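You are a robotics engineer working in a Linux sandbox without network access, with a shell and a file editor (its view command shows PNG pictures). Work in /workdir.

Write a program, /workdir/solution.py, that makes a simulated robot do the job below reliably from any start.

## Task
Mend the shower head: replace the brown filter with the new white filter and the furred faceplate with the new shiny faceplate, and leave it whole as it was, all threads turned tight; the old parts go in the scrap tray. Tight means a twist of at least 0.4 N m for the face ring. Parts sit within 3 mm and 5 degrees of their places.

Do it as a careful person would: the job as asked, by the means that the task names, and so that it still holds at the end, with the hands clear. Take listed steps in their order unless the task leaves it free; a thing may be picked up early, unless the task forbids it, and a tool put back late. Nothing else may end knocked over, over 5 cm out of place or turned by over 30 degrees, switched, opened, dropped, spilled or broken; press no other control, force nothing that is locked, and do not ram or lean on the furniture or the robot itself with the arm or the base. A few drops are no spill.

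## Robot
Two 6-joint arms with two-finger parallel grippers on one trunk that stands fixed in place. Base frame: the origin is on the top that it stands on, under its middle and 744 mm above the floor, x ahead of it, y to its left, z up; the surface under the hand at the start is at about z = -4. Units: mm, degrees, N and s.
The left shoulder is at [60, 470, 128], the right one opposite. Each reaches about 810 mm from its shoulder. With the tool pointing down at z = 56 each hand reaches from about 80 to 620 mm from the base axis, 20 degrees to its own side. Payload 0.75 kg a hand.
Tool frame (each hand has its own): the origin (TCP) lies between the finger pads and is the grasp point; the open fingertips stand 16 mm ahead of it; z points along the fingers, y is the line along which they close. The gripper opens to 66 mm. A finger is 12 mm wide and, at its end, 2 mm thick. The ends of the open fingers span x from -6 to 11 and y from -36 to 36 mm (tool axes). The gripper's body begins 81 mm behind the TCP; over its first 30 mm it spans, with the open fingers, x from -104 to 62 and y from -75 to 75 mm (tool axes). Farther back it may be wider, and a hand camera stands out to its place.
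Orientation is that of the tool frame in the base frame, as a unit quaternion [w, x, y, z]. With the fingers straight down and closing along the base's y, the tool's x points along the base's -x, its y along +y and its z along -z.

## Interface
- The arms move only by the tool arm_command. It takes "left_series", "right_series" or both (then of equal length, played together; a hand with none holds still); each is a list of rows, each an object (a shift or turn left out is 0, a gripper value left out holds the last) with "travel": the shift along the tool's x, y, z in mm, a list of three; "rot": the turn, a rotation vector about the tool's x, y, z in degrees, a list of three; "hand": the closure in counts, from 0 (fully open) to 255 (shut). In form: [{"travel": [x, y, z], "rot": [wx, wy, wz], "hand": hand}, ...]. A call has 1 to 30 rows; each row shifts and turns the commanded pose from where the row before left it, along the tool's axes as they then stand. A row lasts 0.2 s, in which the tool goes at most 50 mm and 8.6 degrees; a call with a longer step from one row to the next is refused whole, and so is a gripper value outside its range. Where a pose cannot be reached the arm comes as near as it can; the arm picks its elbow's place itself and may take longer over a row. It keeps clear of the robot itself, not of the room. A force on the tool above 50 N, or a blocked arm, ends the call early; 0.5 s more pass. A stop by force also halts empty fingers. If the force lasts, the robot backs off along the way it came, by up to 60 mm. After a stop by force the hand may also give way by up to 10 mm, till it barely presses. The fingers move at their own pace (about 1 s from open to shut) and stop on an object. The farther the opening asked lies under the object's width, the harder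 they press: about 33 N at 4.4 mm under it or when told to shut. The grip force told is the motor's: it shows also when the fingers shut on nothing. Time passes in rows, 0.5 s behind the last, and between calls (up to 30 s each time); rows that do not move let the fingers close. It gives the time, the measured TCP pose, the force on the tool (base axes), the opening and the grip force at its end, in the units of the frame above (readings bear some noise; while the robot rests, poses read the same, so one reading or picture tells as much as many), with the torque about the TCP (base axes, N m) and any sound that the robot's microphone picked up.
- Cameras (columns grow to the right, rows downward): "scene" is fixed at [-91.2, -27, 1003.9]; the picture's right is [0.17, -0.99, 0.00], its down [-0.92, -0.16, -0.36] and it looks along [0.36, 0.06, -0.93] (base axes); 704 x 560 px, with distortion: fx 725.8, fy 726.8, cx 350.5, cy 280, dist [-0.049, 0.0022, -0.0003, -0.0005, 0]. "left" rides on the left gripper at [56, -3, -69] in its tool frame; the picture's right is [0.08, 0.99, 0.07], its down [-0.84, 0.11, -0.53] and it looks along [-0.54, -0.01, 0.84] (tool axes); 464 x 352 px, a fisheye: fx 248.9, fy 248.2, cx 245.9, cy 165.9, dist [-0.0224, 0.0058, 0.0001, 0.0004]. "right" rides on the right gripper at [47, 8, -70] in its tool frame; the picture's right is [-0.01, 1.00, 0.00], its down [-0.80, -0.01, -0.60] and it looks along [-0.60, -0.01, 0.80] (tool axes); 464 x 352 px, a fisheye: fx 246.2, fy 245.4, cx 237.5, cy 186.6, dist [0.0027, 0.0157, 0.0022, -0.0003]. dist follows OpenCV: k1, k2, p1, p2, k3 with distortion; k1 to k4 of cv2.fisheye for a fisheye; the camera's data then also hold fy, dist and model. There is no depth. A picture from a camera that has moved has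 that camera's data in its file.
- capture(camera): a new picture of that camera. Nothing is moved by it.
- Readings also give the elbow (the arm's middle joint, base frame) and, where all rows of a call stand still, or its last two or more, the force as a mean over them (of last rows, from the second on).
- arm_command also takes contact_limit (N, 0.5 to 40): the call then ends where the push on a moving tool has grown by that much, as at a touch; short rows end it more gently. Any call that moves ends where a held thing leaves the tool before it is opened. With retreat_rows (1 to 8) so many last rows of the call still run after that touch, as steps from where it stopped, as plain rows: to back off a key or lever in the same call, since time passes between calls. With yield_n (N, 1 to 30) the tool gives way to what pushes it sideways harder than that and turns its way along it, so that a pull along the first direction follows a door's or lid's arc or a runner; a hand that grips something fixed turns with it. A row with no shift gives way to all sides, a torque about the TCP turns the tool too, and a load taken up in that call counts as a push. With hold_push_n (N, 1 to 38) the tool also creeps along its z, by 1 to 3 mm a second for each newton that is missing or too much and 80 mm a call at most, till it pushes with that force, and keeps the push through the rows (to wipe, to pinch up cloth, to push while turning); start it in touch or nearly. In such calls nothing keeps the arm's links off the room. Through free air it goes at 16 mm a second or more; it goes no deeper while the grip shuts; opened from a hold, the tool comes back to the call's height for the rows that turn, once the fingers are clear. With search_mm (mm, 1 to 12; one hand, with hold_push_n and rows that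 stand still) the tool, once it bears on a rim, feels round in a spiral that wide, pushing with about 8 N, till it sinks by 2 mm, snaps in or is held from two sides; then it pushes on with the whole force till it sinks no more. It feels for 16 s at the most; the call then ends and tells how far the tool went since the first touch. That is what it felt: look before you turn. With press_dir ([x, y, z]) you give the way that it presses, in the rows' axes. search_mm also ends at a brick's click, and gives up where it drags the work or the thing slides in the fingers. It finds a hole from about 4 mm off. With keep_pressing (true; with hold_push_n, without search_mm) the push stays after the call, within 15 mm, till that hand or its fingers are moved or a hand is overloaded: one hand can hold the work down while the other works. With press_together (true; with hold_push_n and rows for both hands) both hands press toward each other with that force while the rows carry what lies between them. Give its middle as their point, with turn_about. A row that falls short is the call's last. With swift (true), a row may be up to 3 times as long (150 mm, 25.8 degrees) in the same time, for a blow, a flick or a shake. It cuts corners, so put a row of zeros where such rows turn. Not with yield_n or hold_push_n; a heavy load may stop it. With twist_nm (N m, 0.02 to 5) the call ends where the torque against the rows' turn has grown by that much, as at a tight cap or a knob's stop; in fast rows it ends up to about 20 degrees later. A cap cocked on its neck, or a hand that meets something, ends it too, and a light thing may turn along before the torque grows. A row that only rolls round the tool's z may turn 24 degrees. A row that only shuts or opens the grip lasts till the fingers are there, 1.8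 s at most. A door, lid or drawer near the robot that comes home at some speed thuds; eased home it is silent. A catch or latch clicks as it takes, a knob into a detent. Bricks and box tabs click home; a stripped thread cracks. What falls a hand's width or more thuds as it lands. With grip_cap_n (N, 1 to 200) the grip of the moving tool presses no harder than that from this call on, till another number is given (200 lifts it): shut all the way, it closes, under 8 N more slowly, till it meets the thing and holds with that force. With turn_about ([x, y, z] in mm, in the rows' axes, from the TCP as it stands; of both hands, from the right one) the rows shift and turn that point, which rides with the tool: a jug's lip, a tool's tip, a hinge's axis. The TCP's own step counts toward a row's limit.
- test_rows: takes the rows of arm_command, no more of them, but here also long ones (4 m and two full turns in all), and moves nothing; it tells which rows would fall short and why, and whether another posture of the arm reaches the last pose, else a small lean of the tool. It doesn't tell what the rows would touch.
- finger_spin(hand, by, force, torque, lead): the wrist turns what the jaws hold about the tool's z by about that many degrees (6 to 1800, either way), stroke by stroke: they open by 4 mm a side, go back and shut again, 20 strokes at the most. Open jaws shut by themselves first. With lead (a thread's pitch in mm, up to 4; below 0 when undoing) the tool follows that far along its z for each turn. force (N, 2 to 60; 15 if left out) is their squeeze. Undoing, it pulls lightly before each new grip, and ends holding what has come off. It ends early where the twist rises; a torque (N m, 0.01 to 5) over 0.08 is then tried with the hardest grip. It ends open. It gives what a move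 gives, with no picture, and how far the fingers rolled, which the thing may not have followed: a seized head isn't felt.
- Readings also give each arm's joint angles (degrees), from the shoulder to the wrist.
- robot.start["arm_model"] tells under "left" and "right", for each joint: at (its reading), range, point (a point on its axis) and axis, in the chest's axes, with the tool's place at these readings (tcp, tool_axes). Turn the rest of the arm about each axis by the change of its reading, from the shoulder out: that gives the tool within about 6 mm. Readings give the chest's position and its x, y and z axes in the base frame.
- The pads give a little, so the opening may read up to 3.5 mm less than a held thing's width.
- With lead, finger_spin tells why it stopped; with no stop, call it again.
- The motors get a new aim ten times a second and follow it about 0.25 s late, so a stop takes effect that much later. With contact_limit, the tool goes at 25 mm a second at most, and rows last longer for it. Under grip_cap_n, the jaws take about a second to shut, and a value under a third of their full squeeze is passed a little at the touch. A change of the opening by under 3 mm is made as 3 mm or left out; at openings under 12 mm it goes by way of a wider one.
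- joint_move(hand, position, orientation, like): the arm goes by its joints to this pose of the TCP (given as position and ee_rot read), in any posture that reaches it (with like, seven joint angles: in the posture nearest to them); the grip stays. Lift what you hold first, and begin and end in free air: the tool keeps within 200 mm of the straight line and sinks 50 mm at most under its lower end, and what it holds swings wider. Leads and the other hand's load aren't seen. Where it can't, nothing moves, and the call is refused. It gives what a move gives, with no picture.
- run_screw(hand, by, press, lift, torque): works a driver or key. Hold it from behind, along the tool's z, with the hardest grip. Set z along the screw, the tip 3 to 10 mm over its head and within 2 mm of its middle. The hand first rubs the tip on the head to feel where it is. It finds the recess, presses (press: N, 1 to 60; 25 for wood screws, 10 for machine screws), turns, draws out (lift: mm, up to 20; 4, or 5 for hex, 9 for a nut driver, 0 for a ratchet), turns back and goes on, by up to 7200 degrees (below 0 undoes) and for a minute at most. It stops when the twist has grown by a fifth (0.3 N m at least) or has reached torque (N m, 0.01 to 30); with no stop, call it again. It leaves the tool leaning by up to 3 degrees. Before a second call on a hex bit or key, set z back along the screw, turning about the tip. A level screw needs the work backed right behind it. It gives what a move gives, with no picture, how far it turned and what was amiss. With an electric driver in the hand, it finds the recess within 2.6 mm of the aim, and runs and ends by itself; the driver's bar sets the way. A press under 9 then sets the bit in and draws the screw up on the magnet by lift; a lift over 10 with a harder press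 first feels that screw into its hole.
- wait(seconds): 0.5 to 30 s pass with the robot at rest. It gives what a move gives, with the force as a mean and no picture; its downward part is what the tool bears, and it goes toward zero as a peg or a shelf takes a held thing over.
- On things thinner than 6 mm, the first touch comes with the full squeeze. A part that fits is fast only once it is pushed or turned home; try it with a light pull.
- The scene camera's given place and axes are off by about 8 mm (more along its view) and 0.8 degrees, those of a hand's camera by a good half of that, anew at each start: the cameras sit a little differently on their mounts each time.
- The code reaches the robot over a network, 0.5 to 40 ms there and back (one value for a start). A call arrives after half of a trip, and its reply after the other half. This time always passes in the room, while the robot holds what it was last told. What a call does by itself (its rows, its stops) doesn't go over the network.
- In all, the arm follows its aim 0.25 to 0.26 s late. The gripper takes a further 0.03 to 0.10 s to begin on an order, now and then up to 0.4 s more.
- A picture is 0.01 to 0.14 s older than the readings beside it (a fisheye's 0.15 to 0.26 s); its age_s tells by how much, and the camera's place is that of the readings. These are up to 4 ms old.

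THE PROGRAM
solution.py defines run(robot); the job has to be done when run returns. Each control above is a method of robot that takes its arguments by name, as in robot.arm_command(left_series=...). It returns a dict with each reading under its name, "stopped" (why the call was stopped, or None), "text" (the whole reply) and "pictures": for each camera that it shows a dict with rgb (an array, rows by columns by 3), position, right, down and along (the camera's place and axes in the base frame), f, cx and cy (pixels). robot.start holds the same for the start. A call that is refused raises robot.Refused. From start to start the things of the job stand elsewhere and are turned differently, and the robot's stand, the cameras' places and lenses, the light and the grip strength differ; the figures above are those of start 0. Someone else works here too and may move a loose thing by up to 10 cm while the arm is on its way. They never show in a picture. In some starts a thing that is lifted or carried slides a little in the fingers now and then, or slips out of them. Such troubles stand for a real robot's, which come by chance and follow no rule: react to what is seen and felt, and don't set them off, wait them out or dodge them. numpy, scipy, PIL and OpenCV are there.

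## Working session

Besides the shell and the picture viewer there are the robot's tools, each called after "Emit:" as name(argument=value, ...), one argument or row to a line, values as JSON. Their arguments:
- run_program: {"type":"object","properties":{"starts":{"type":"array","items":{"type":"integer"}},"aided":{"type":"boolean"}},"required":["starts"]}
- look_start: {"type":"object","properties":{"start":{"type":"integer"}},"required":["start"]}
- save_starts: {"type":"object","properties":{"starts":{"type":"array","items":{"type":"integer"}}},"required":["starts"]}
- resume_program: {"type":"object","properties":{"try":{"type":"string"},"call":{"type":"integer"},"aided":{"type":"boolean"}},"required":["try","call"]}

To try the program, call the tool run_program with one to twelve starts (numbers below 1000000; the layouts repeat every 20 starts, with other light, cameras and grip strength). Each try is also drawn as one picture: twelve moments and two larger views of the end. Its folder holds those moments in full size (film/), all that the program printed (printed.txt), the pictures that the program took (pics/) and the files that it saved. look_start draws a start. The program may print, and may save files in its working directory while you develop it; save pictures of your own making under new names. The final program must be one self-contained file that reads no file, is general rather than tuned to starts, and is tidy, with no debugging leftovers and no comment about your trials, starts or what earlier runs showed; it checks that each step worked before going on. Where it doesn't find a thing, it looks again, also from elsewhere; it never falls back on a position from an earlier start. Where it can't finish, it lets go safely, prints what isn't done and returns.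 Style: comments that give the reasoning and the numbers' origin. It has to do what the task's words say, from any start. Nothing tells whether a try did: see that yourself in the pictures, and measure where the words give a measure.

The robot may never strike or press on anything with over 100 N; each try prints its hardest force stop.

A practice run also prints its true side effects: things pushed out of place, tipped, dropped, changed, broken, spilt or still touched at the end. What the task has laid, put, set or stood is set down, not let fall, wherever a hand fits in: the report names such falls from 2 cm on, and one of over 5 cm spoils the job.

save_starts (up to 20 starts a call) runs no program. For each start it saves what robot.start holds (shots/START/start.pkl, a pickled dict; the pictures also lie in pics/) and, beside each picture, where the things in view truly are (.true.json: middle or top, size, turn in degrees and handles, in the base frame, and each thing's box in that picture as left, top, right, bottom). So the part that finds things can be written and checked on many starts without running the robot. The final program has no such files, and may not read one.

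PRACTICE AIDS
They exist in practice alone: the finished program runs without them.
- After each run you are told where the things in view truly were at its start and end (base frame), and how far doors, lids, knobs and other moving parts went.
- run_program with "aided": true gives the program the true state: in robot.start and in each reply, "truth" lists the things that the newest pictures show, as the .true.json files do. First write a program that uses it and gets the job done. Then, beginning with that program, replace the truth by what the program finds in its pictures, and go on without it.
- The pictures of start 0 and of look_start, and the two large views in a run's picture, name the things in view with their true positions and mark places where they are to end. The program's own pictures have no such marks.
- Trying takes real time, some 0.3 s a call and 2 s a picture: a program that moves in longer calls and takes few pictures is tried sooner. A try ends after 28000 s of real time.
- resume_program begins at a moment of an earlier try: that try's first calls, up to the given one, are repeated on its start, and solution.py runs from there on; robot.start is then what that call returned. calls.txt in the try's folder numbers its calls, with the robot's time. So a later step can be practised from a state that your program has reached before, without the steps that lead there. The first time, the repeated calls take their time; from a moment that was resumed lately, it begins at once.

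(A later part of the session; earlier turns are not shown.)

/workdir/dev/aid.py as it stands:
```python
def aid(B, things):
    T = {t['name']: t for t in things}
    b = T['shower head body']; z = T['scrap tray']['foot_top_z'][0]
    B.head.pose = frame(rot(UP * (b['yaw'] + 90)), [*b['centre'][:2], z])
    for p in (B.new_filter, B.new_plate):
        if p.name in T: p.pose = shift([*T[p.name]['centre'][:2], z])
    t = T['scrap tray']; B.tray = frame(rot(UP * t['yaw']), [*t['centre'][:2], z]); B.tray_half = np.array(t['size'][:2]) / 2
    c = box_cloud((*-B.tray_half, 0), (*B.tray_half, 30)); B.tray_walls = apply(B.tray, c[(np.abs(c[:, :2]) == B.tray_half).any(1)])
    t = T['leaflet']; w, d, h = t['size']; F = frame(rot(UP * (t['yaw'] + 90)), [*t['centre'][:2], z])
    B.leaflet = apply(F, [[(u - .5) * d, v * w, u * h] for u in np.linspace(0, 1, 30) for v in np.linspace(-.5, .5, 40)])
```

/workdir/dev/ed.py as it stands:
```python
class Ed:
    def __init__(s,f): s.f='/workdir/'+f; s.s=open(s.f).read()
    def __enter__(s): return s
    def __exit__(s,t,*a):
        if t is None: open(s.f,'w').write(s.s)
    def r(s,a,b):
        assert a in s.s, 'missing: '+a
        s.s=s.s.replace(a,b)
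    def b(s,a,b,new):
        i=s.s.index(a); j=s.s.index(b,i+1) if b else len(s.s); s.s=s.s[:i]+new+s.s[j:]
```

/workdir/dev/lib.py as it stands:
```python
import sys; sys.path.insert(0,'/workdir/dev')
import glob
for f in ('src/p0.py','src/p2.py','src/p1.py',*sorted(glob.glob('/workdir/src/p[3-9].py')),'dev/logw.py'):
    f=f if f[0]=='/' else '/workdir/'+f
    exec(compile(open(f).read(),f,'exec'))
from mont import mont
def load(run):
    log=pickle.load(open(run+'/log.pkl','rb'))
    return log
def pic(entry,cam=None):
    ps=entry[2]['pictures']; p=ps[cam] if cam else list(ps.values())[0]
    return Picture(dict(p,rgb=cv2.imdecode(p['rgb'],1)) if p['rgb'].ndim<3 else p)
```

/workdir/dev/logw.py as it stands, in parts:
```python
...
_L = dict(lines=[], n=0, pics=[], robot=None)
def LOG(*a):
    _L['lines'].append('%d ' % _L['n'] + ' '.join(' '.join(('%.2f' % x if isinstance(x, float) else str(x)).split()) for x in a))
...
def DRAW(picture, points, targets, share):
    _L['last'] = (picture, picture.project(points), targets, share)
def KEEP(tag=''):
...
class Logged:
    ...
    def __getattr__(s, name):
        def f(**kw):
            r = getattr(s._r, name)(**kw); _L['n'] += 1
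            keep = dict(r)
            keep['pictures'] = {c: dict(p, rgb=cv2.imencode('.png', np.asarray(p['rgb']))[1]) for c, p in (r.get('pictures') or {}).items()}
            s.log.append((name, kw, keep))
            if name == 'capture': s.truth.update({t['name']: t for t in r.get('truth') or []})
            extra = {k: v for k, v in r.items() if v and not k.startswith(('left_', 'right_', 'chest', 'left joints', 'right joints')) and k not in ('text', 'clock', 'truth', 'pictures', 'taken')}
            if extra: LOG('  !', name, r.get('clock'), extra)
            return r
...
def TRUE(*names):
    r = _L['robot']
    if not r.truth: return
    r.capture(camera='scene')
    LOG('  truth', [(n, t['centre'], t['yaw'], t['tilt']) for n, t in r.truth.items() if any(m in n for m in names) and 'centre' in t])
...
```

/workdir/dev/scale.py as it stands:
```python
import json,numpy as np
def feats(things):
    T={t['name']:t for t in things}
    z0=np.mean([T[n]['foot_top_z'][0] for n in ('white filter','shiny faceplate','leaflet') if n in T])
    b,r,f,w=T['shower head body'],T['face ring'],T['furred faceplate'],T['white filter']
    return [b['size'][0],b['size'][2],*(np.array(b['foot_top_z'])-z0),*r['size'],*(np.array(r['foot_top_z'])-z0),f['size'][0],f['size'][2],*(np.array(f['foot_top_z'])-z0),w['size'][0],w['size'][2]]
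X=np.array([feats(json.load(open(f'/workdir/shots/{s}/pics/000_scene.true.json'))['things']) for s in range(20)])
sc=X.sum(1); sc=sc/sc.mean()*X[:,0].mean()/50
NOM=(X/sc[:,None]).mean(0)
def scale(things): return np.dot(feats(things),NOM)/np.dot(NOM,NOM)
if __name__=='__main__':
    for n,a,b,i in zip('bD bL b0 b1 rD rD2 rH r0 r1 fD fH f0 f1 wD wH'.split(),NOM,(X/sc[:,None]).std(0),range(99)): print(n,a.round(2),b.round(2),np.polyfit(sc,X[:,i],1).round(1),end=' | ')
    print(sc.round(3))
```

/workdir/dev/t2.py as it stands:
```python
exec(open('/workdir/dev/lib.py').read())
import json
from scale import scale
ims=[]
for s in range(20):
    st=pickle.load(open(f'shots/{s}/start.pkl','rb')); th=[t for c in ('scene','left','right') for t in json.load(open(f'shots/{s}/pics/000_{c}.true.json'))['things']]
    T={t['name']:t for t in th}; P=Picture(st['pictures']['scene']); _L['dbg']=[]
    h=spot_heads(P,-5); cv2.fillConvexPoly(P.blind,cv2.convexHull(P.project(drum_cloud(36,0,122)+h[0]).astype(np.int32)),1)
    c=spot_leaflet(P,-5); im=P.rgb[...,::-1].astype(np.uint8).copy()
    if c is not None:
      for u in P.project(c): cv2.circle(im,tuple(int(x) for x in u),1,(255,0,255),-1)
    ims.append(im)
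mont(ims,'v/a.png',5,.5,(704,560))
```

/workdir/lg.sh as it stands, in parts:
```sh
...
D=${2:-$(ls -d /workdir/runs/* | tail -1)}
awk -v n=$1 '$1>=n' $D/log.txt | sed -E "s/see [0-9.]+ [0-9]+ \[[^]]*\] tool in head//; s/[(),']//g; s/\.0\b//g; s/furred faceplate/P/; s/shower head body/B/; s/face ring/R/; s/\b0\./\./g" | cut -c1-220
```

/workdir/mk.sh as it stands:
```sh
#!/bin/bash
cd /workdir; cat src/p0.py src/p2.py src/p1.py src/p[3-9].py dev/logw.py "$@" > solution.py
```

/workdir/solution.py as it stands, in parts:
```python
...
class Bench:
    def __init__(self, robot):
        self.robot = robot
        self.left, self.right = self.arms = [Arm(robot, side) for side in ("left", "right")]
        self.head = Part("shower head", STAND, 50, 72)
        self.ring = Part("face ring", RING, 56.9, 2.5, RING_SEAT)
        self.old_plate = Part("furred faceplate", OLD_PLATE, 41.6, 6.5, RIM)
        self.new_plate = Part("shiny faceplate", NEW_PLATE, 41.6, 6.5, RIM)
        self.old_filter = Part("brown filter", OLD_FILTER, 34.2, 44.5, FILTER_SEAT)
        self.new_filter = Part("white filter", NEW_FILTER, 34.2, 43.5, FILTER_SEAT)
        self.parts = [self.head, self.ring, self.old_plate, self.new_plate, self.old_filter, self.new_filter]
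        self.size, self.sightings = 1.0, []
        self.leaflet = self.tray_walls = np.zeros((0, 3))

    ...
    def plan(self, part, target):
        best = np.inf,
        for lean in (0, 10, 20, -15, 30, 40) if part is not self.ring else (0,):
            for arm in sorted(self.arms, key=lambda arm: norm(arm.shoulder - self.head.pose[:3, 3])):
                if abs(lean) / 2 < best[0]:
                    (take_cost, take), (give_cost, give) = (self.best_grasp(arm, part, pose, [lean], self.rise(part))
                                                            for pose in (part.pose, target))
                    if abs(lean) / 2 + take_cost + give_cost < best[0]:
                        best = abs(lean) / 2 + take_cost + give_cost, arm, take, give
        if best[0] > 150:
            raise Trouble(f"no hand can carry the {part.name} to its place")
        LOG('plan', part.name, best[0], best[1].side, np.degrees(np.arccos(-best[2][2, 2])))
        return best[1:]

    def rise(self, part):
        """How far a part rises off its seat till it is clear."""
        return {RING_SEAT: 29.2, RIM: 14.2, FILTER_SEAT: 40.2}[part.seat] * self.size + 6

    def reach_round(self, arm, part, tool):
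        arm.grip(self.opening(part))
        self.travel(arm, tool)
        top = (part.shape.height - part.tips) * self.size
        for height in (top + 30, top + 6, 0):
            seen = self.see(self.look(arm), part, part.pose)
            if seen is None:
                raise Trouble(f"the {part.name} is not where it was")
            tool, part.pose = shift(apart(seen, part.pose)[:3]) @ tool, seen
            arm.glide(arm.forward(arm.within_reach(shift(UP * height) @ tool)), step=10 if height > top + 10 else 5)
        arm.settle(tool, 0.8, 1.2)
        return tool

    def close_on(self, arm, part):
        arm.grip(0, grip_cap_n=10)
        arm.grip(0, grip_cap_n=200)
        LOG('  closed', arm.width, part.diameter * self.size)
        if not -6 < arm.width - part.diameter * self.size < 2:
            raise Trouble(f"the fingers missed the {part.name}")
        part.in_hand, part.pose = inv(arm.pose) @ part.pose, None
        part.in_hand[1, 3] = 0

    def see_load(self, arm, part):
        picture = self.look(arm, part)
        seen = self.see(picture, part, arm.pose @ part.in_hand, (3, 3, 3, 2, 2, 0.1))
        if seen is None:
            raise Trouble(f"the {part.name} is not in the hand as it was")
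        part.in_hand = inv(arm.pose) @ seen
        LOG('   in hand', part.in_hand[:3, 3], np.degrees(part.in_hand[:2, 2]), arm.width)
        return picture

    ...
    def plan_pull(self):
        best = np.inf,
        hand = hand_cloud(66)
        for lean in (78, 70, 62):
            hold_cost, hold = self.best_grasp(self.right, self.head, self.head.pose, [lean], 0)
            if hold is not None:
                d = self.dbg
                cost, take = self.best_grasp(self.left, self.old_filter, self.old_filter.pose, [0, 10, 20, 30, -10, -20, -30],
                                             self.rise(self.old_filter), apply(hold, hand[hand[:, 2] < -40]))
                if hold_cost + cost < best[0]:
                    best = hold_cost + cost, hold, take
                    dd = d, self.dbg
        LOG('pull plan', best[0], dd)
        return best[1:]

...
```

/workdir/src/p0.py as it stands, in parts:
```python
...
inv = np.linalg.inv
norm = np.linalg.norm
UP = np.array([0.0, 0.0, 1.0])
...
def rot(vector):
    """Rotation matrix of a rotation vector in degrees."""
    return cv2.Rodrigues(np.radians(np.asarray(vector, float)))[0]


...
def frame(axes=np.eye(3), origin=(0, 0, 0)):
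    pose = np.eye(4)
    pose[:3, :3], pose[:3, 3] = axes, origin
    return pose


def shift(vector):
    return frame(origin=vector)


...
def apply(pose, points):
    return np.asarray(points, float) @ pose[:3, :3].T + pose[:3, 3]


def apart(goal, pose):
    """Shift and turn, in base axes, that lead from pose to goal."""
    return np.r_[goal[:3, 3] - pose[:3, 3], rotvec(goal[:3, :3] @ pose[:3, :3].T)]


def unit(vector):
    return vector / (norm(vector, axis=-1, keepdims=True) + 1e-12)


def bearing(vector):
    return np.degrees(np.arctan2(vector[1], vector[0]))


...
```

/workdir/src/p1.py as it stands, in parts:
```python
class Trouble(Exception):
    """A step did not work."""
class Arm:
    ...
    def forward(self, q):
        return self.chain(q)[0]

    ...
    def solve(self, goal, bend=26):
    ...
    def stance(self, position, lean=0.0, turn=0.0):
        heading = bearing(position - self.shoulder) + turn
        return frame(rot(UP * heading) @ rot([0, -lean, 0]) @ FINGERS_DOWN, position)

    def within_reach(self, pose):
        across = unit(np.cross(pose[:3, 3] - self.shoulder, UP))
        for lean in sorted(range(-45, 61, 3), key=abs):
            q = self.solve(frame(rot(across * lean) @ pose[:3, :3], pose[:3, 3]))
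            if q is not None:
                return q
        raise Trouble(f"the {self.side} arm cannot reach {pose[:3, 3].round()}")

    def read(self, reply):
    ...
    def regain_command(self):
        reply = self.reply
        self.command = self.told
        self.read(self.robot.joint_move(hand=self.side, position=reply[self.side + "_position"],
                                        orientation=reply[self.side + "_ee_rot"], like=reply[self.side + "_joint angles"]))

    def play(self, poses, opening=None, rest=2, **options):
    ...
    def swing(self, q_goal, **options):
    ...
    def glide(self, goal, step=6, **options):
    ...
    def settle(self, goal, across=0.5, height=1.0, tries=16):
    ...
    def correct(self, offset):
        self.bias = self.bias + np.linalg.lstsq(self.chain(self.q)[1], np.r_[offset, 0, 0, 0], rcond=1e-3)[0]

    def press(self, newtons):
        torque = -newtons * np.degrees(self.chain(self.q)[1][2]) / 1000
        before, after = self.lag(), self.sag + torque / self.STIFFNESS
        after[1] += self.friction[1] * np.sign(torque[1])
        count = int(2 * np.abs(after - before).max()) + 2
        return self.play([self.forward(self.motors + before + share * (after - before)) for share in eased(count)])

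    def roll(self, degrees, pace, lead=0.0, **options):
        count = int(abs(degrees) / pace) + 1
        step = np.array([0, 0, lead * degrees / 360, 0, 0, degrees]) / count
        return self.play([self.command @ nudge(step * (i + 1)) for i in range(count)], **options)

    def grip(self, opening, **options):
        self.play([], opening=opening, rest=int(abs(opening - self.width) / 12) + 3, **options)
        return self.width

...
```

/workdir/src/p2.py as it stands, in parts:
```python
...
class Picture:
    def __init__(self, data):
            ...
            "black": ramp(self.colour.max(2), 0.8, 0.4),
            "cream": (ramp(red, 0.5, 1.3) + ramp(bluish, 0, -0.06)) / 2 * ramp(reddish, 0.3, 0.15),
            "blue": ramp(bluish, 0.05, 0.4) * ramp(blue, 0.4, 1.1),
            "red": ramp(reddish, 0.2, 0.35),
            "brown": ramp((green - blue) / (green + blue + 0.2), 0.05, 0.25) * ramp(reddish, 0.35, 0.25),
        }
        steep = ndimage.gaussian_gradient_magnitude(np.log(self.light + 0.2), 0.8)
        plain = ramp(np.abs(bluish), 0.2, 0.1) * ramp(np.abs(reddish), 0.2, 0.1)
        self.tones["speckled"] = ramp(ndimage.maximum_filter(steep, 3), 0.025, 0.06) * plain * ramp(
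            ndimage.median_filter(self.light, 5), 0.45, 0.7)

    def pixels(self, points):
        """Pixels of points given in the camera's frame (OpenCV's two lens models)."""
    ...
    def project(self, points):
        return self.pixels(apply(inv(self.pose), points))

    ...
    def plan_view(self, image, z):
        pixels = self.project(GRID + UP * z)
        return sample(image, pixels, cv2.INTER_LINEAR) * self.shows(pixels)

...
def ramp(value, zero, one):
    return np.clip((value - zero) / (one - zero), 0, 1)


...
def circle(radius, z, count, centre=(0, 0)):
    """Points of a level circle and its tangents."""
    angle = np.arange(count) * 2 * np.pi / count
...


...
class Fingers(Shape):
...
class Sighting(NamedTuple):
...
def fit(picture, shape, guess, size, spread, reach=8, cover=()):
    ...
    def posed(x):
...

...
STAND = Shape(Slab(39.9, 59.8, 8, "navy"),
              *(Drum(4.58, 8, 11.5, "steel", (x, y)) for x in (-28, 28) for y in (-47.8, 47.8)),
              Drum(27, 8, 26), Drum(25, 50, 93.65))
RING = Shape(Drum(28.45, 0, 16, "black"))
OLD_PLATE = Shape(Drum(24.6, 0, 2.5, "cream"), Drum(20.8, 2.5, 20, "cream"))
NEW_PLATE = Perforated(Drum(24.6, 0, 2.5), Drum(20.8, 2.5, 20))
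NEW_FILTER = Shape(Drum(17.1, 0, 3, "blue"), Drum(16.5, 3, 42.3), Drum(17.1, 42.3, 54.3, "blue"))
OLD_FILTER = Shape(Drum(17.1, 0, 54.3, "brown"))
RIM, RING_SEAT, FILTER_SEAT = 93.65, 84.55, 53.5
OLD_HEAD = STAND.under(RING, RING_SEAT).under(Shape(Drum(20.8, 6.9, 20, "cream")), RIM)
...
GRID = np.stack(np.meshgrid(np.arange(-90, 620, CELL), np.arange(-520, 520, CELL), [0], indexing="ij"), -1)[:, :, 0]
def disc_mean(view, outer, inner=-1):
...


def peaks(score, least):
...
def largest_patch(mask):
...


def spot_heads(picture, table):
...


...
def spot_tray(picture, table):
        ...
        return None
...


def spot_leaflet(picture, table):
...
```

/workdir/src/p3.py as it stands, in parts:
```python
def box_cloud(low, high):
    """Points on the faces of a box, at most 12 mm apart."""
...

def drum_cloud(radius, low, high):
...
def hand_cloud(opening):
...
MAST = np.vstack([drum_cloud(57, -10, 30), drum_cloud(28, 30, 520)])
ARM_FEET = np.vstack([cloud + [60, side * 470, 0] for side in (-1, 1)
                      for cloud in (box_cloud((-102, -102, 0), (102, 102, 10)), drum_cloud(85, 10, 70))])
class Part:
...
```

View /workdir/v/a.png

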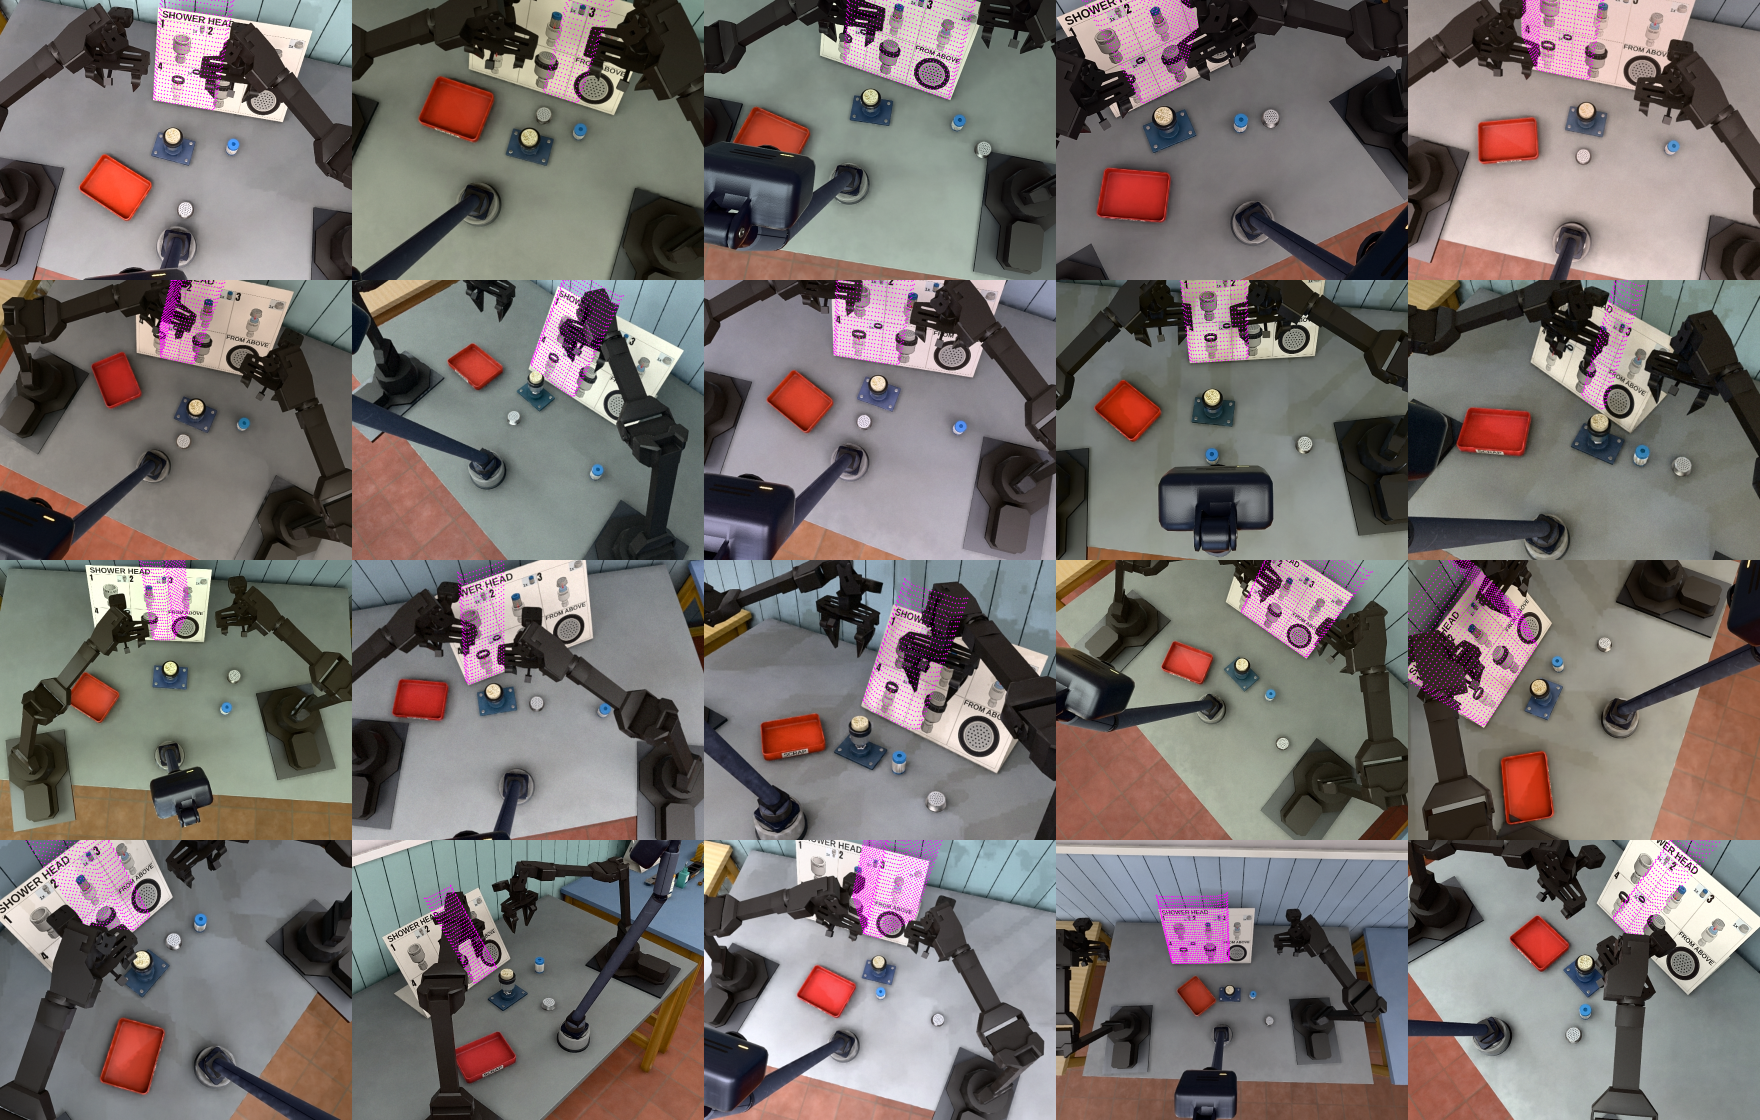

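```bash
cd /workdir && python3 - <<'E'
exec(open('/workdir/dev/ed.py').read())
with Ed('src/p2.py') as e:
    e.r("0.87 * white","0.85 * white")
    e.r("    cells = GRID[largest_patch(paper)]\n","    labels = ndimage.label(paper)[0]\n    cells = GRID[paper & (np.bincount(labels.ravel())[labels] > 450)]\n")
    e.r("ndimage.binary_opening(ndimage.binary_closing(paper, iterations=2), iterations=3)","ndimage.binary_closing(ndimage.binary_opening(paper), iterations=3)")
with Ed('dev/t2.py') as e:
    e.b("    if c is not None",None,'''    t=T['leaflet']; w,d,hh=t['size']; F=frame(rot(UP*(t['yaw']+90)),[*t['centre'][:2],-5]); c[:,:2]-=h[0][:2]-T['face ring']['centre'][:2]
    tr=apply(F,[[(u-.5)*d,v*w,u*hh] for u in np.linspace(0,1,30) for v in np.linspace(-.5,.5,40)])
    print(s,'missed %.0f'%cKDTree(c).query(tr)[0].max(),'extra %.0f'%cKDTree(tr).query(c[c[:,2]<50])[0].max(),end=' | ')
''')
E
python3 dev/t2.py
```

```text
0 missed 12 extra 10 | 1 missed 86 extra 14 | 2 missed 31 extra 8 | 3 missed 160 extra 127 | 4 missed 91 extra 96 | 5 missed 69 extra 111 | 6 missed 66 extra 44 | 7 missed 18 extra 9 | 8 missed 18 extra 11 | 9 missed 60 extra 37 | 10 missed 161 extra 65 | 11 missed 88 extra 44 | 12 missed 31 extra 26 | 13 missed 9 extra 11 | 14 missed 13 extra 19 | 15 missed 99 extra 82 | 16 missed 212 extra 202 | 17 missed 108 extra 173 | 18 missed 15 extra 14 | 19 missed 249 extra 65 | 
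```

```bash
cd /workdir && cp src/p4.py dev/p4_old.py && python3 - <<'E'
exec(open('/workdir/dev/ed.py').read())
with Ed('src/p2.py') as e:
    e.r('''    def mask_fingers''','''    def shadow(self, cloud):
        """Mask of what a cloud of points, some 10 mm apart, covers."""
        mask = np.zeros(self.blind.shape, np.uint8)
        points = apply(inv(self.pose), cloud)
        points = points[points[:, 2] > 20]
        for (column, row), distance in zip(self.pixels(points), norm(points, axis=1)):
            cv2.circle(mask, (int(column), int(row)), int(9 * self.focal[0] / distance) + 1, 1, -1)
        return mask

    def mask_fingers''')
    e.r('''"blue": ramp(bluish, 0.05, 0.4) * ramp(blue, 0.4, 1.1),''','''"blue": ramp(bluish, 0.15, 0.4) * ramp(blue, 0.4, 1.0),''')
with Ed('src/p1.py') as e:
    e.r('''            if self.reply["stopped"]:
                self.command = self.told
                break
        return self.reply["stopped"]
''','''            stopped = self.reply["stopped"]
            if stopped:
                self.command = self.told
            if self.load and self.width < 8:
                raise Trouble(f"the {self.load.name} has left the fingers")
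            if stopped and "torque grew" in stopped:
                return False
            if stopped:
                raise Trouble(stopped)
        return True
''')
    e.r('''        stopped = self.play(poses)
        if free and not stopped:''','''        self.play(poses)
        if free:''')
    e.r("0.05)\n        return stopped\n","0.05)\n")
    e.r("        self.bias = np.zeros(6)\n","        self.bias = np.zeros(6)\n        self.load = None\n")
    e.r('''    def grip(self, opening, **options):
        self.play([], opening=opening, rest=int(abs(opening - self.width) / 12) + 3, **options)
        return self.width
''','''    def grip(self, opening, **options):
        if abs(opening - self.width) > 1:
            self.play([], opening=opening, rest=int(abs(opening - self.width) / 12) + 4, **options)

    def shut(self):
        self.grip(0, grip_cap_n=10)
        self.grip(0, grip_cap_n=200)
''')
with Ed('src/p3.py') as e:
    e.b("class Part",None,'''class Part:
    def __init__(self, name, shape, tone, diameter, tips, seat=0.0, overlap=0.0):
        self.name, self.shape, self.tone = name, shape, tone
        self.diameter, self.tips, self.seat, self.overlap = diameter, tips, seat, overlap
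        self.cloud = np.vstack([drum_cloud(piece.radius, piece.low, piece.high) + [*piece.centre, 0]
                                for piece in shape.pieces if isinstance(piece, Drum)])
        self.pose = None
        self.in_hand = None
''')
with Ed('dev/logw.py') as e:
    e.r("def DRAW(picture, points, targets, share):\n","def DRAW(picture, points, targets, share, pose=None, size=1):\n    _L['fit'] = (picture.pose.copy(), cv2.imencode('.png', picture.blind)[1], pose, size, share)\n")
    e.r("    picture, uv, targets, share = _L.pop('last'); z = 2\n","    picture, uv, targets, share = _L.pop('last'); z = 2; _L['pics'].append((_L['n'], tag, *_L['fit']))\n")
    e.r("        pickle.dump(s.log,","        pickle.dump(_L['pics'], open('fits.pkl', 'wb')); pickle.dump(s.log,")
with Ed('src/p2.py') as e:
    e.r("targets, count / expected)","targets, count / expected, posed(x), size)")
E
cat > src/p4.py <<'E'


class Bench:
    def __init__(self, robot):
        self.robot = robot
        self.left, self.right = self.arms = [Arm(robot, side) for side in ("left", "right")]
        self.head = Part("shower head", STAND, "navy", 50, 72)
        self.ring = Part("face ring", RING, "black", 56.9, 2.5, RING_SEAT, 29.2)
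        self.old_plate = Part("furred faceplate", OLD_PLATE, "cream", 41.6, 6.5, RIM, 14.2)
        self.new_plate = Part("shiny faceplate", NEW_PLATE, "speckled", 41.6, 6.5, RIM, 14.2)
        self.old_filter = Part("brown filter", OLD_FILTER, "brown", 34, 44.5, FILTER_SEAT, 40.2)
        self.new_filter = Part("white filter", NEW_FILTER, "blue", 34, 44, FILTER_SEAT, 40.2)
        self.parts = [self.head, self.ring, self.old_plate, self.new_plate, self.old_filter, self.new_filter]
        self.size, self.sightings = 1.0, []
        self.scene_error = np.zeros(3)
        self.leaflet = self.tray_walls = np.zeros((0, 3))
        self.tray = self.tray_half = None

    @property
    def table(self):
        return -4.0 if self.head.pose is None else self.head.pose[2, 3]

    def seat(self, part):
        return self.head.pose @ shift(UP * part.seat * self.size)

    def on_head(self, part):
        return part.pose is not None and norm(part.pose[:2, 3] - self.head.pose[:2, 3]) < 20

    def by_nearness(self, position):
        return sorted(self.arms, key=lambda arm: norm(arm.shoulder - position))

    def cloud(self, parts):
        return np.vstack([MAST, ARM_FEET, self.leaflet, self.tray_walls]
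                         + [apply(part.pose, part.cloud * self.size) for part in parts if part.pose is not None])

    # ---- moving about

    def travel(self, arm, goal, alone=True):
        if alone:
            self.park(self.left if arm is self.right else self.right)
        cruise = self.table + (114 + (arm.load.tips if arm.load else 0)) * self.size + 40

        def raised(pose):
            return shift(UP * max(cruise - pose[2, 3], 0)) @ pose

        def off_mast(pose):
            out = pose[:3, 3] * [1, 1, 0]
            return shift(unit(out) * max(175 - norm(out), 0)) @ pose

        start, goal = raised(arm.pose), raised(goal)
        if arm.pose[2, 3] < cruise - 8:
            arm.glide(arm.forward(arm.within_reach(start)), step=15)
        near = norm(apart(goal, start) / [80, 80, 200, 20, 20, 20]) < 1
        for pose in [goal] if near else [off_mast(start), off_mast(goal), goal]:
            q = arm.within_reach(pose)
            if norm(apart(arm.forward(q), arm.pose)) > 9:
                arm.swing(q)

    def park(self, arm):
        rest = arm.stance(np.array([290, arm.shoulder[1] * 0.85, 240]))
        if norm(apart(rest, arm.pose)) > 25:
            self.travel(arm, rest, alone=False)

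    def grasp(self, arm, part, pose, lean, turn):
        return arm.stance(apply(pose, UP * part.tips * self.size), lean, turn) @ shift([0, 0, -6 if part is self.head else -16])

    def opening(self, part):
        return min(66, part.diameter * self.size + 18)

    def rise(self, part):
        """How far a part rises off its seat till it is clear."""
        return part.overlap * self.size + 6

    def best_grasp(self, arm, part, pose, leans, *more):
        others = [other for other in self.parts if other.pose is not None and norm(other.pose[:2, 3] - pose[:2, 3]) > 20]
        room, hand = cKDTree(np.vstack([self.cloud(others), *more])), hand_cloud(self.opening(part))
        best = np.inf, None
        for effort, lean, turn in sorted((abs(lean - leans[0]) / 2 + abs(turn) / 15 * (1 + abs(lean) / 20), lean, turn)
                                         for lean in leans for turn in range(-160, 161, 10)):
            if effort >= best[0]:
                break
            tool = self.grasp(arm, part, pose, lean, turn)
            ends = tool, shift(UP * self.rise(part)) @ tool
            gap = min(room.query(apply(end, hand), distance_upper_bound=25)[0].min() for end in ends)
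            cost = effort + max(0, 25 - gap) ** 2 / 4
            if cost < best[0] and all(arm.solve(end) is not None for end in ends):
                best = cost, tool
        return best

    def plan(self, part, target):
        best = np.inf,
        for lean in (0, 10, 20, -15, 30, 40):
            for arm in self.by_nearness(self.head.pose[:3, 3]):
                if abs(lean) / 2 < best[0]:
                    (take_cost, take), (give_cost, give) = (self.best_grasp(arm, part, pose, [lean]) for pose in (part.pose, target))
                    if abs(lean) / 2 + take_cost + give_cost < best[0]:
                        best = abs(lean) / 2 + take_cost + give_cost, arm, take, give
        if best[0] > 150:
            raise Trouble(f"no hand can carry the {part.name} to its place")
        LOG('plan', part.name, best[0], best[1].side, np.degrees(np.arccos(-best[2][2, 2])))
        return best[1:]

    def free_spot(self, arm):
        room, spots = cKDTree(self.cloud(self.parts)), []
        for x in range(100, 400, 10):
            for y in range(-300, 301, 10):
                spot = np.array([x, y, self.table])
                gap = min(room.query(spot + UP * 15)[0], room.query(spot + UP * 110)[0] - 20)
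                if (np.abs(apply(inv(self.tray), spot)[:2]) > self.tray_half).any() and 230 < norm(spot - arm.shoulder) < 540:
                    spots.append((norm(spot - self.head.pose[:3, 3]) + 0.3 * norm(spot - arm.shoulder) + 10 * max(0, 85 - gap), x, y))
        return shift([*min(spots)[1:], self.table])

    # ---- calibration

    def find_camera(self, arm):
        picture = arm.look()
        picture.blind[3:-3, 3:-3] = 0
        seen = fit(picture, Fingers(arm.width), arm.pose, 1, [4, 4, 4, 0.25, 0.25, 0.25], reach=30)
        LOG('fingers', arm.side, seen.share, apart(seen.pose, arm.pose)[:3]); KEEP('fingers')
        if seen.share > 0.75:
            arm.mount = inv(seen.pose) @ picture.pose
        return seen.share > 0.75

    def adjust(self):
        def unpack(x):
            mounts = [shift(UP * 16) @ frame(rot([*tilt, 0])) @ shift(UP * -16) @ arm.mount for arm, tilt in zip(self.arms, x[17:].reshape(2, 2))]
            return x[:12].reshape(2, 6), mounts, frame(rot(UP * x[15]), x[12:15]), x[16] / 100

        def misses(x):
            biases, mounts, head, size = unpack(x)
            rows = []
            for arm, motors, seen in self.sightings:
                i = self.arms.index(arm)
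                tool = arm.forward(motors + biases[i])
                miss = apart(head @ inv(mounts[i] @ frame(seen[:3, :3], seen[:3, 3] * size)), tool) / [0.5, 0.5, 0.5, 0.15, 0.15, 0.2]
                rows += [miss / (1 + miss @ miss / 24) ** 0.25, (tool - arm.forward(motors))[:3, 3] / 20]
            return np.concatenate(rows + [(biases / [2, 1.5, 1.5, 4, 4, 4]).ravel(), [(size - 1) / 0.05], x[17:] / 0.15])

        x = np.r_[self.left.bias, self.right.bias, self.head.pose[:3, 3], bearing(self.head.pose[:3, 0]), 100 * self.size, np.zeros(4)]
        result = least_squares(misses, x, max_nfev=6)
        (self.left.bias, self.right.bias), (self.left.mount, self.right.mount), self.head.pose, self.size = unpack(result.x)
        self.cost = result.cost

    def sight_head(self, arm):
        picture = arm.look()
        guesses = [self.head.pose] + [frame(rot(UP * yaw), spot) for spot in spot_heads(picture, self.table)[:2]
                                      for yaw in sorted(range(-84, 97, 12), key=abs)]
        best = Sighting(self.head.pose, 0, 0)
        for guess in guesses:
            seen = fit(picture, OLD_HEAD, guess, self.size, [20, 20, 20, 4, 4, 6], reach=30)
            if seen.count > 80 and seen.share > best.share:
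                best = seen
                KEEP('head')
            if best.share > 0.85:
                break
        self.shares.append(best.share)
        if best.share < 0.7:
            return False
        if not self.sightings:
            self.head.pose = frame(rot(UP * bearing(best.pose[:3, 0])), best.pose[:3, 3])
        relative = inv(picture.pose) @ best.pose
        self.sightings.append((arm, arm.motors, frame(relative[:3, :3], relative[:3, 3] / self.size)))
        self.adjust()
        return True

    def calibrate(self, arm):
        self.shares, good = [], 0
        for height, back, side, lean, turn in ((200, 20, 0, 0, 0), (175, 70, 50, 0, 0), (175, 70, -50, 0, 0), (165, 0, 0, 15, 0),
                                               (160, 0, 0, 0, 150), (160, 0, 0, 0, 75), (160, 0, 0, 0, -75), (160, 0, 0, 0, -150), (150, 0, 0, 0, 0)):
            foot = self.head.pose[:3, 3]
            out = unit((foot - arm.shoulder) * [1, 1, 0])
            view = foot + UP * height * self.size - back * out + side * np.cross(UP, out)
            view[:2] *= max(1, 165 / norm(view[:2]))
            self.travel(arm, arm.stance(view, lean, turn))
            good += self.sight_head(arm)
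        LOG('calib', np.array(self.shares), arm.bias, self.head.pose[:3, 3], '%.3f' % self.size, self.cost)
        if good < 5:
            raise Trouble(f"the {arm.side} hand's camera does not make out the shower head")

    # ---- looking

    def scene(self):
        picture = Picture(self.robot.capture(camera="scene")["pictures"]["scene"])
        picture.pose[:3, 3] -= self.scene_error
        return picture

    def overviews(self):
        for arm in self.arms:
            self.park(arm)
        yield self.scene()
        for y, x in ((300, 280), (130, 300), (130, 190), (0, 290), (0, 190)):
            for arm in self.arms[::-1]:
                self.travel(arm, arm.stance(np.array([x, y * np.sign(arm.shoulder[1]), 280])))
                yield arm.look()

    def look(self, arm):
        picture = arm.look()
        if norm(arm.pose[:2, 3] - self.head.pose[:2, 3]) < 30:
            seen = fit(picture, STAND, self.head.pose, self.size, [1, 1, 0.7, 0.15, 0.15, 0.5], 5, self.cover(self.head))
            offset = apply(self.head.pose, UP * RIM) - apply(seen.pose, UP * RIM)
            if norm(offset) > 0.9 and seen.share > 0.7: LOG('   stand', seen.share, seen.count, offset); KEEP('stand')
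            if seen.share > 0.75 and seen.count > 40:
                arm.correct(offset)
                picture.pose = arm.pose @ arm.mount
        return picture

    def cover(self, part):
        return ([(other.shape, other.pose) for other in self.parts if other is not part and other.pose is not None]
                + [(arm.load.shape, arm.pose @ arm.load.in_hand) for arm in self.arms if arm.load not in (None, part)])

    def see(self, picture, part, guess, spread=(8, 8, 0.7, 0.3, 0.3, 0.1), reach=13):
        seen = fit(picture, part.shape, guess, self.size, spread, reach, self.cover(part))
        LOG('  see', part.name, seen.share, seen.count, apart(seen.pose, guess)[:5]); KEEP(part.name)
        return seen.pose if seen.share > 0.45 and seen.count > 12 else None

    def spots(self, picture, part):
        known = picture.shadow(self.cloud([other for other in self.parts if other is not part]))
        view = picture.plan_view(picture.tones[part.tone] * (1 - known), self.table + 0.8 * part.shape.height)
        radius = part.diameter / 2
        return peaks(disc_mean(view, radius) - 1.5 * disc_mean(view, radius + 30, radius + 16), 0.25)

    def recognise(self, picture, part):
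        for spot in self.spots(picture, part):
            if norm(spot - picture.pose[:3, 3]) < 330:
                part.pose = self.see(picture, part, shift(spot + UP * self.table), reach=20)
                if part.pose is not None:
                    return True
        return False

    def find(self, part):
        part.pose = None
        for picture in self.overviews():
            for spot in self.spots(picture, part):
                arm = self.by_nearness(spot)[0]
                cost, tool = self.best_grasp(arm, part, shift(spot + UP * self.table), [0, 15, -15, 30])
                LOG('candidate', part.name, spot, cost)
                if cost < 140:
                    arm.grip(66)
                    self.travel(arm, tool)
                    if self.recognise(self.look(arm), part):
                        return
        raise Trouble(f"the {part.name} is nowhere to be seen")

    def note_tray(self, found):
        if found:
            self.tray, self.tray_half = found
            box = box_cloud((*-self.tray_half, 0), (*self.tray_half, 30))
            self.tray_walls = apply(self.tray, box[(np.abs(box[:, :2]) == self.tray_half).any(1)])
            LOG('tray', self.tray[:2, 3], bearing(self.tray[:3, 0]), 2 * self.tray_half)
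        return bool(found)

    def find_tray(self):
        for picture in self.overviews():
            if self.note_tray(spot_tray(picture, self.table)):
                middle = self.tray[:3, 3]
                arm = self.by_nearness(middle)[0]
                out = unit(unit((middle - arm.shoulder) * [1, 1, 0]) + [0.6, 0, 0])
                view = middle + UP * 270
                view[:2] *= max(1, 175 / norm(view[:2]))
                self.travel(arm, arm.stance(view))
                if self.note_tray(spot_tray(arm.look(), self.table)):
                    return
        raise Trouble("the scrap tray is nowhere to be seen")

    def find_head(self):
        for picture in self.overviews():
            for spot in spot_heads(picture, self.table)[:1]:
                self.head.pose, self.sightings, self.shares = shift(spot), [], []
                arm = self.by_nearness(spot)[0]
                self.travel(arm, arm.stance(spot + UP * 220))
                if self.sight_head(arm):
                    return
        raise Trouble("the shower head is nowhere to be seen")

    def survey(self):
        for arm in sorted(self.arms, key=lambda arm: norm(arm.told[:3, 3] - arm.shoulder)):
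            arm.regain_command()
            arm.grip(66)
            self.park(arm)
        for arm in self.arms:
            for turn in (30, -30, -60, None):
                if self.find_camera(arm):
                    break
                if turn is None:
                    raise Trouble("camera")
                self.travel(arm, arm.stance(arm.pose[:3, 3] * [1, 1, 0], -10, turn))
        self.find_head()
        for arm in self.by_nearness(self.head.pose[:3, 3]):
            self.calibrate(arm)
        for part in (self.ring, self.old_plate, self.old_filter):
            part.pose = self.seat(part)
        picture = next(self.overviews())
        for spot in spot_heads(picture, self.table)[:1]:
            if norm(spot - self.head.pose[:3, 3]) < 60:
                self.scene_error += spot - self.head.pose[:3, 3]
        picture = self.scene()
        picture.blind |= picture.shadow(apply(self.head.pose, drum_cloud(28, 0, 114) * self.size))
        leaflet = spot_leaflet(picture, self.table)
        self.leaflet = self.leaflet if leaflet is None else leaflet
        self.find_tray()
        for part in (self.new_filter, self.new_plate):
            for spot in self.spots(picture, part)[:1]:
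                part.pose = shift(spot + UP * self.table)
                LOG('spot', part.name, spot)
        SHOW(picture, self.cloud(self.parts))
E
cat > src/p5.py <<'E'


class Repair(Bench):
    def reach_round(self, arm, part, tool, alone=True):
        arm.grip(self.opening(part))
        self.travel(arm, tool, alone)
        top = (part.shape.height - part.tips) * self.size
        for height in (top + 30, top + 6, 0):
            seen = self.see(self.look(arm), part, part.pose)
            if seen is None:
                part.pose = None
                raise Trouble(f"the {part.name} is not where it was")
            moved = shift(apart(seen, part.pose)[:3] * [1, 1, 0])
            tool, part.pose = moved @ tool, moved @ part.pose
            if height == 0:
                arm.settle(shift(UP * (top + 6)) @ tool, 1.2, 3.0)
            arm.glide(arm.forward(arm.within_reach(shift(UP * height) @ tool)), step=10 if height > top + 10 else 5)
        arm.settle(tool, 0.8, 1.2, tries=8)
        return tool

    def close_on(self, arm, part):
        arm.shut()
        LOG('  closed', part.name, arm.width - part.diameter * self.size)
        if not -6 < arm.width - part.diameter * self.size < 2:
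            part.pose = None
            raise Trouble(f"the fingers missed the {part.name}")
        arm.load, part.in_hand, part.pose = part, inv(arm.pose) @ part.pose, None
        part.in_hand[1, 3] = 0

    def see_load(self, arm):
        part = arm.load
        seen = self.see(self.look(arm), part, arm.pose @ part.in_hand, (3, 3, 3, 2, 2, 0.1))
        if seen is None:
            raise Trouble(f"the {part.name} is not in the hand as it was")
        part.in_hand = inv(arm.pose) @ seen

    def aim(self, arm, tool, target):
        self.see_load(arm)
        axis = (tool @ arm.load.in_hand)[:3, 2]
        tool = frame(rot(np.degrees(np.cross(axis, UP)))) @ tool
        return shift(apart(target, tool @ arm.load.in_hand)[:3]) @ tool

    def let_go(self, arm):
        part = arm.load
        arm.press(0)
        arm.load, part.pose = None, shift((arm.pose @ part.in_hand)[:3, 3])
        arm.grip(self.opening(part))

    def set_down(self, arm, tool, target):
        self.travel(arm, tool, alone=False)
        for height in (40, 8):
            tool = self.aim(arm, tool, target)
            arm.glide(arm.forward(arm.within_reach(shift(UP * height) @ tool)), step=10)
        for depth in (2, 6, 10, 14):
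            arm.glide(shift(UP * -depth) @ tool, step=3, free=False)
            if arm.pose[2, 3] > tool[2, 3] - depth + 2.5:
                break
        LOG('  down', arm.load.name, depth, apart(arm.pose, tool)[:3], arm.force)
        self.let_go(arm)
        arm.glide(shift(UP * 30) @ arm.pose)

    def slide_on(self, arm, tool, target, mouth, enough):
        self.travel(arm, tool)
        for height in (mouth + 22, mouth + 7):
            tool = self.aim(arm, tool, target)
            arm.glide(arm.forward(arm.within_reach(shift(UP * height) @ tool)), step=8)
        for attempt in range(9):
            aside = rot(UP * 137.5 * attempt)[:, 0] * 0.7 * np.sqrt(max(attempt - 1, 0))
            tool = self.aim(arm, tool, shift(aside) @ target)
            arm.settle(shift(UP * (mouth + 5)) @ tool, 0.45, 1.5)
            arm.glide(shift(UP * (mouth - 5)) @ tool, step=3, free=False)
            LOG('  mouth', arm.load.name, attempt, apart(arm.pose, tool)[:3] - UP * mouth)
            if arm.pose[2, 3] < tool[2, 3] + mouth - 2:
                arm.glide(shift(-UP) @ tool, step=3, free=False)
                arm.press(3)
                LOG('  in', apart(arm.pose, tool)[:3], arm.force)
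                if arm.pose[2, 3] < tool[2, 3] + enough:
                    return tool
            TRUE(arm.load.name, 'body')
            arm.glide(shift(UP * (mouth + 7)) @ tool, step=4, free=False)
        raise Trouble(f"the {arm.load.name} does not go onto its seat")

    def check_seated(self, arm, part):
        seen = self.see(self.look(arm), part, self.seat(part), (2, 2, 4, 1.5, 1.5, 0.1), 13)
        if seen is None:
            part.pose = None
            raise Trouble(f"the {part.name} is not on its seat")
        miss = apart(seen, self.seat(part))
        part.pose = seen
        LOG('SEATED', part.name, miss[:5]); TRUE(part.name, 'body')

    # ---- ring

    @property
    def ring_arm(self):
        return self.by_nearness(self.head.pose[:3, 3])[0]

    def regrip_ring(self, turn):
        arm, ring = self.ring_arm, self.ring
        self.let_go(arm)
        arm.swing(arm.solve(self.grasp(arm, ring, ring.pose, 0, turn)))
        seen = self.see(self.look(arm), ring, ring.pose, (2, 2, 3, 1.5, 1.5, 0.1))
        if seen is not None:
            ring.pose = shift(seen[:3, 3])
        arm.settle(self.grasp(arm, ring, ring.pose, 0, turn), 0.7, 1.2, tries=8)
        self.close_on(arm, ring)

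    def ring_lift(self):
        """How far the ring in the hand is above its seat."""
        return (self.ring_arm.pose @ self.ring.in_hand)[2, 3] - self.seat(self.ring)[2, 3]

    def take_ring_off(self):
        arm, ring, plate = self.ring_arm, self.ring, self.old_plate
        self.reach_round(arm, ring, self.grasp(arm, ring, ring.pose, 0, -160))
        self.close_on(arm, ring)
        for stroke in range(10):
            arm.roll(-320, 8, 2 * self.size)
            LOG('undo', self.ring_lift(), arm.twist)
            if stroke >= 4:
                tool = arm.pose
                arm.glide(shift(UP * 9) @ tool, step=3)
                seen = self.see(self.look(arm), plate, plate.pose, (1, 1, 6, 0.5, 0.5, 0.1), 20)
                LOG('trial', apart(arm.pose, tool)[:3]); TRUE('ring', 'body')
                break
            self.regrip_ring(-160)
        arm.glide(shift(UP * 30) @ tool, step=4)
        target = self.free_spot(arm)
        self.set_down(arm, self.best_grasp(arm, ring, target, [0])[1], target)

    def tray_spot(self, side):
        return shift(apply(self.tray, [side * 0.42 * self.tray_half[0], 0, 4]))

    def scrap_plate(self):
        part, target = self.old_plate, self.tray_spot(1)
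        arm, take, give = self.plan(part, target)
        take = self.reach_round(arm, part, take)
        self.close_on(arm, part)
        arm.glide(shift(UP * self.rise(part)) @ take, step=4)
        self.set_down(arm, give, target)

    def plan_pull(self):
        best, hand = (np.inf,), hand_cloud(66)
        for lean in (78, 70, 62):
            hold_cost, hold = self.best_grasp(self.right, self.head, self.head.pose, [lean])
            if hold is not None:
                cost, take = self.best_grasp(self.left, self.old_filter, self.old_filter.pose, [0, 10, 20, 30, -10, -20, -30],
                                             apply(hold, hand[hand[:, 2] < -40]))
                if hold_cost + cost < best[0]:
                    best = hold_cost + cost, hold, take
        LOG('pull plan', best[0])
        return best[1:]

    def scrap_filter(self):
        part, target, arm, holder = self.old_filter, self.tray_spot(-1), self.left, self.right
        hold, take = self.plan_pull()
        holder.grip(66)
        self.travel(holder, shift(UP * 120) @ hold)
        holder.glide(shift(UP * 45) @ hold, step=10)
        holder.glide(hold)
        holder.settle(hold, 0.8, 2.0)
        holder.shut()
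        holder.press(10)
        LOG('hold', holder.width - 50 * self.size, apart(holder.pose, hold), holder.force)
        take = self.reach_round(arm, part, take, alone=False)
        self.close_on(arm, part)
        start = arm.command
        for k in range(1, 14):
            arm.play([shift(UP * (8 * k - 4)) @ start, shift(UP * 8 * k) @ start]); holder.read(arm.reply)
            LOG('pull', k, apart(arm.pose, take)[:3], arm.force[2], apart(holder.pose, hold)[:3])
            if arm.pose[2, 3] - take[2, 3] > 22:
                break
            if arm.force[2] < -12:
                holder.press(min(-arm.force[2] + 2, 30))
        arm.glide(shift(UP * self.rise(part)) @ take, step=4)
        lean = np.degrees(np.arcsin(-take[2, 0]))
        self.set_down(arm, self.best_grasp(arm, part, target, [lean])[1], target)
        holder.press(0)
        holder.grip(66)
        holder.glide(shift(UP * 110) @ hold, step=10)
        self.park(holder)

    def fit_filter(self):
        part = self.new_filter
        self.find(part)
        arm, take, give = self.plan(part, self.seat(part))
        self.reach_round(arm, part, take)
        self.close_on(arm, part)
        self.slide_on(arm, give, self.seat(part), part.overlap * self.size, 20)
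        self.let_go(arm)
        arm.glide(shift(UP * 28) @ arm.pose)
        self.check_seated(arm, part)
        arm.grip(18)
        top = shift(UP * (part.shape.height - part.tips) * self.size) @ give
        arm.glide(top, step=3, free=False)
        for f in (3, 12, 22, 32):
            arm.press(f)
            LOG('home', f, apart(arm.pose, top)[:3], arm.force[2])
        arm.press(0)
        arm.glide(shift(UP * 20) @ top)
        arm.grip(66)
        self.check_seated(arm, part)

    def fit_plate(self):
        part = self.new_plate
        self.find(part)
        target = shift([*apply(self.new_filter.pose, UP * 54 * self.size)[:2], self.seat(part)[2, 3]])
        arm, take, give = self.plan(part, target)
        self.reach_round(arm, part, take)
        self.close_on(arm, part)
        self.slide_on(arm, give, target, part.overlap * self.size, 2.5)
        self.let_go(arm)
        arm.glide(shift(UP * 28) @ arm.pose)
        self.check_seated(arm, part)

    def screw_ring_on(self):
        arm, ring = self.ring_arm, self.ring
        self.reach_round(arm, ring, self.best_grasp(arm, ring, ring.pose, [0])[1])
        self.close_on(arm, ring)
        target = shift([*apply(self.new_plate.pose, UP * 20 * self.size)[:2], self.table + 92 * self.size])
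        self.slide_on(arm, self.grasp(arm, ring, target, 0, 0), target, 8.2 * self.size + 13.5, 5)
        arm.roll(155, 4, 2 * self.size, twist_nm=0.35)
        for stroke in range(9):
            self.regrip_ring(160)
            arm.press(2)
            free = arm.roll(320, 3, 2 * self.size, twist_nm=0.35)
            LOG('screw', self.ring_lift(), arm.twist); TRUE('ring', 'body')
            if not free or arm.twist > 0.5:
                break
        tw = []
        for k in range(30):
            arm.roll(1, 1); tw.append(arm.twist)
            if arm.twist > 0.9:
                break
        LOG('tight', np.array(tw))
        self.let_go(arm)
        arm.glide(shift(UP * 40) @ arm.pose)
        self.check_seated(arm, ring)
        self.park(arm)

    def mend(self):
        self.survey()
        self.take_ring_off()
        self.scrap_plate()
        self.scrap_filter()
        self.fit_filter()
        self.fit_plate()
        self.screw_ring_on()
E
cat > dev/e5.py <<'E'
def SHOW(picture, cloud):
    im = picture.rgb[..., ::-1].astype(np.uint8).copy()
    for u in picture.project(cloud): cv2.circle(im, tuple(int(x) for x in u), 1, (255, 0, 255), -1)
    cv2.imwrite('room.png', im)
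def main(robot):
    B = Repair(robot)
    try: B.mend(); LOG('DONE')
    except Trouble as t:
        LOG('TROUBLE', t); robot.wait(seconds=3)
        for a in B.arms: a.look()
        TRUE('')
        print(t)
E
sed -i 's/8.2 \* self.size + 13.5, 5)/21.7 * self.size, 5)/' src/p5.py; ./mk.sh dev/e5.py
```

```text
(no output)
```

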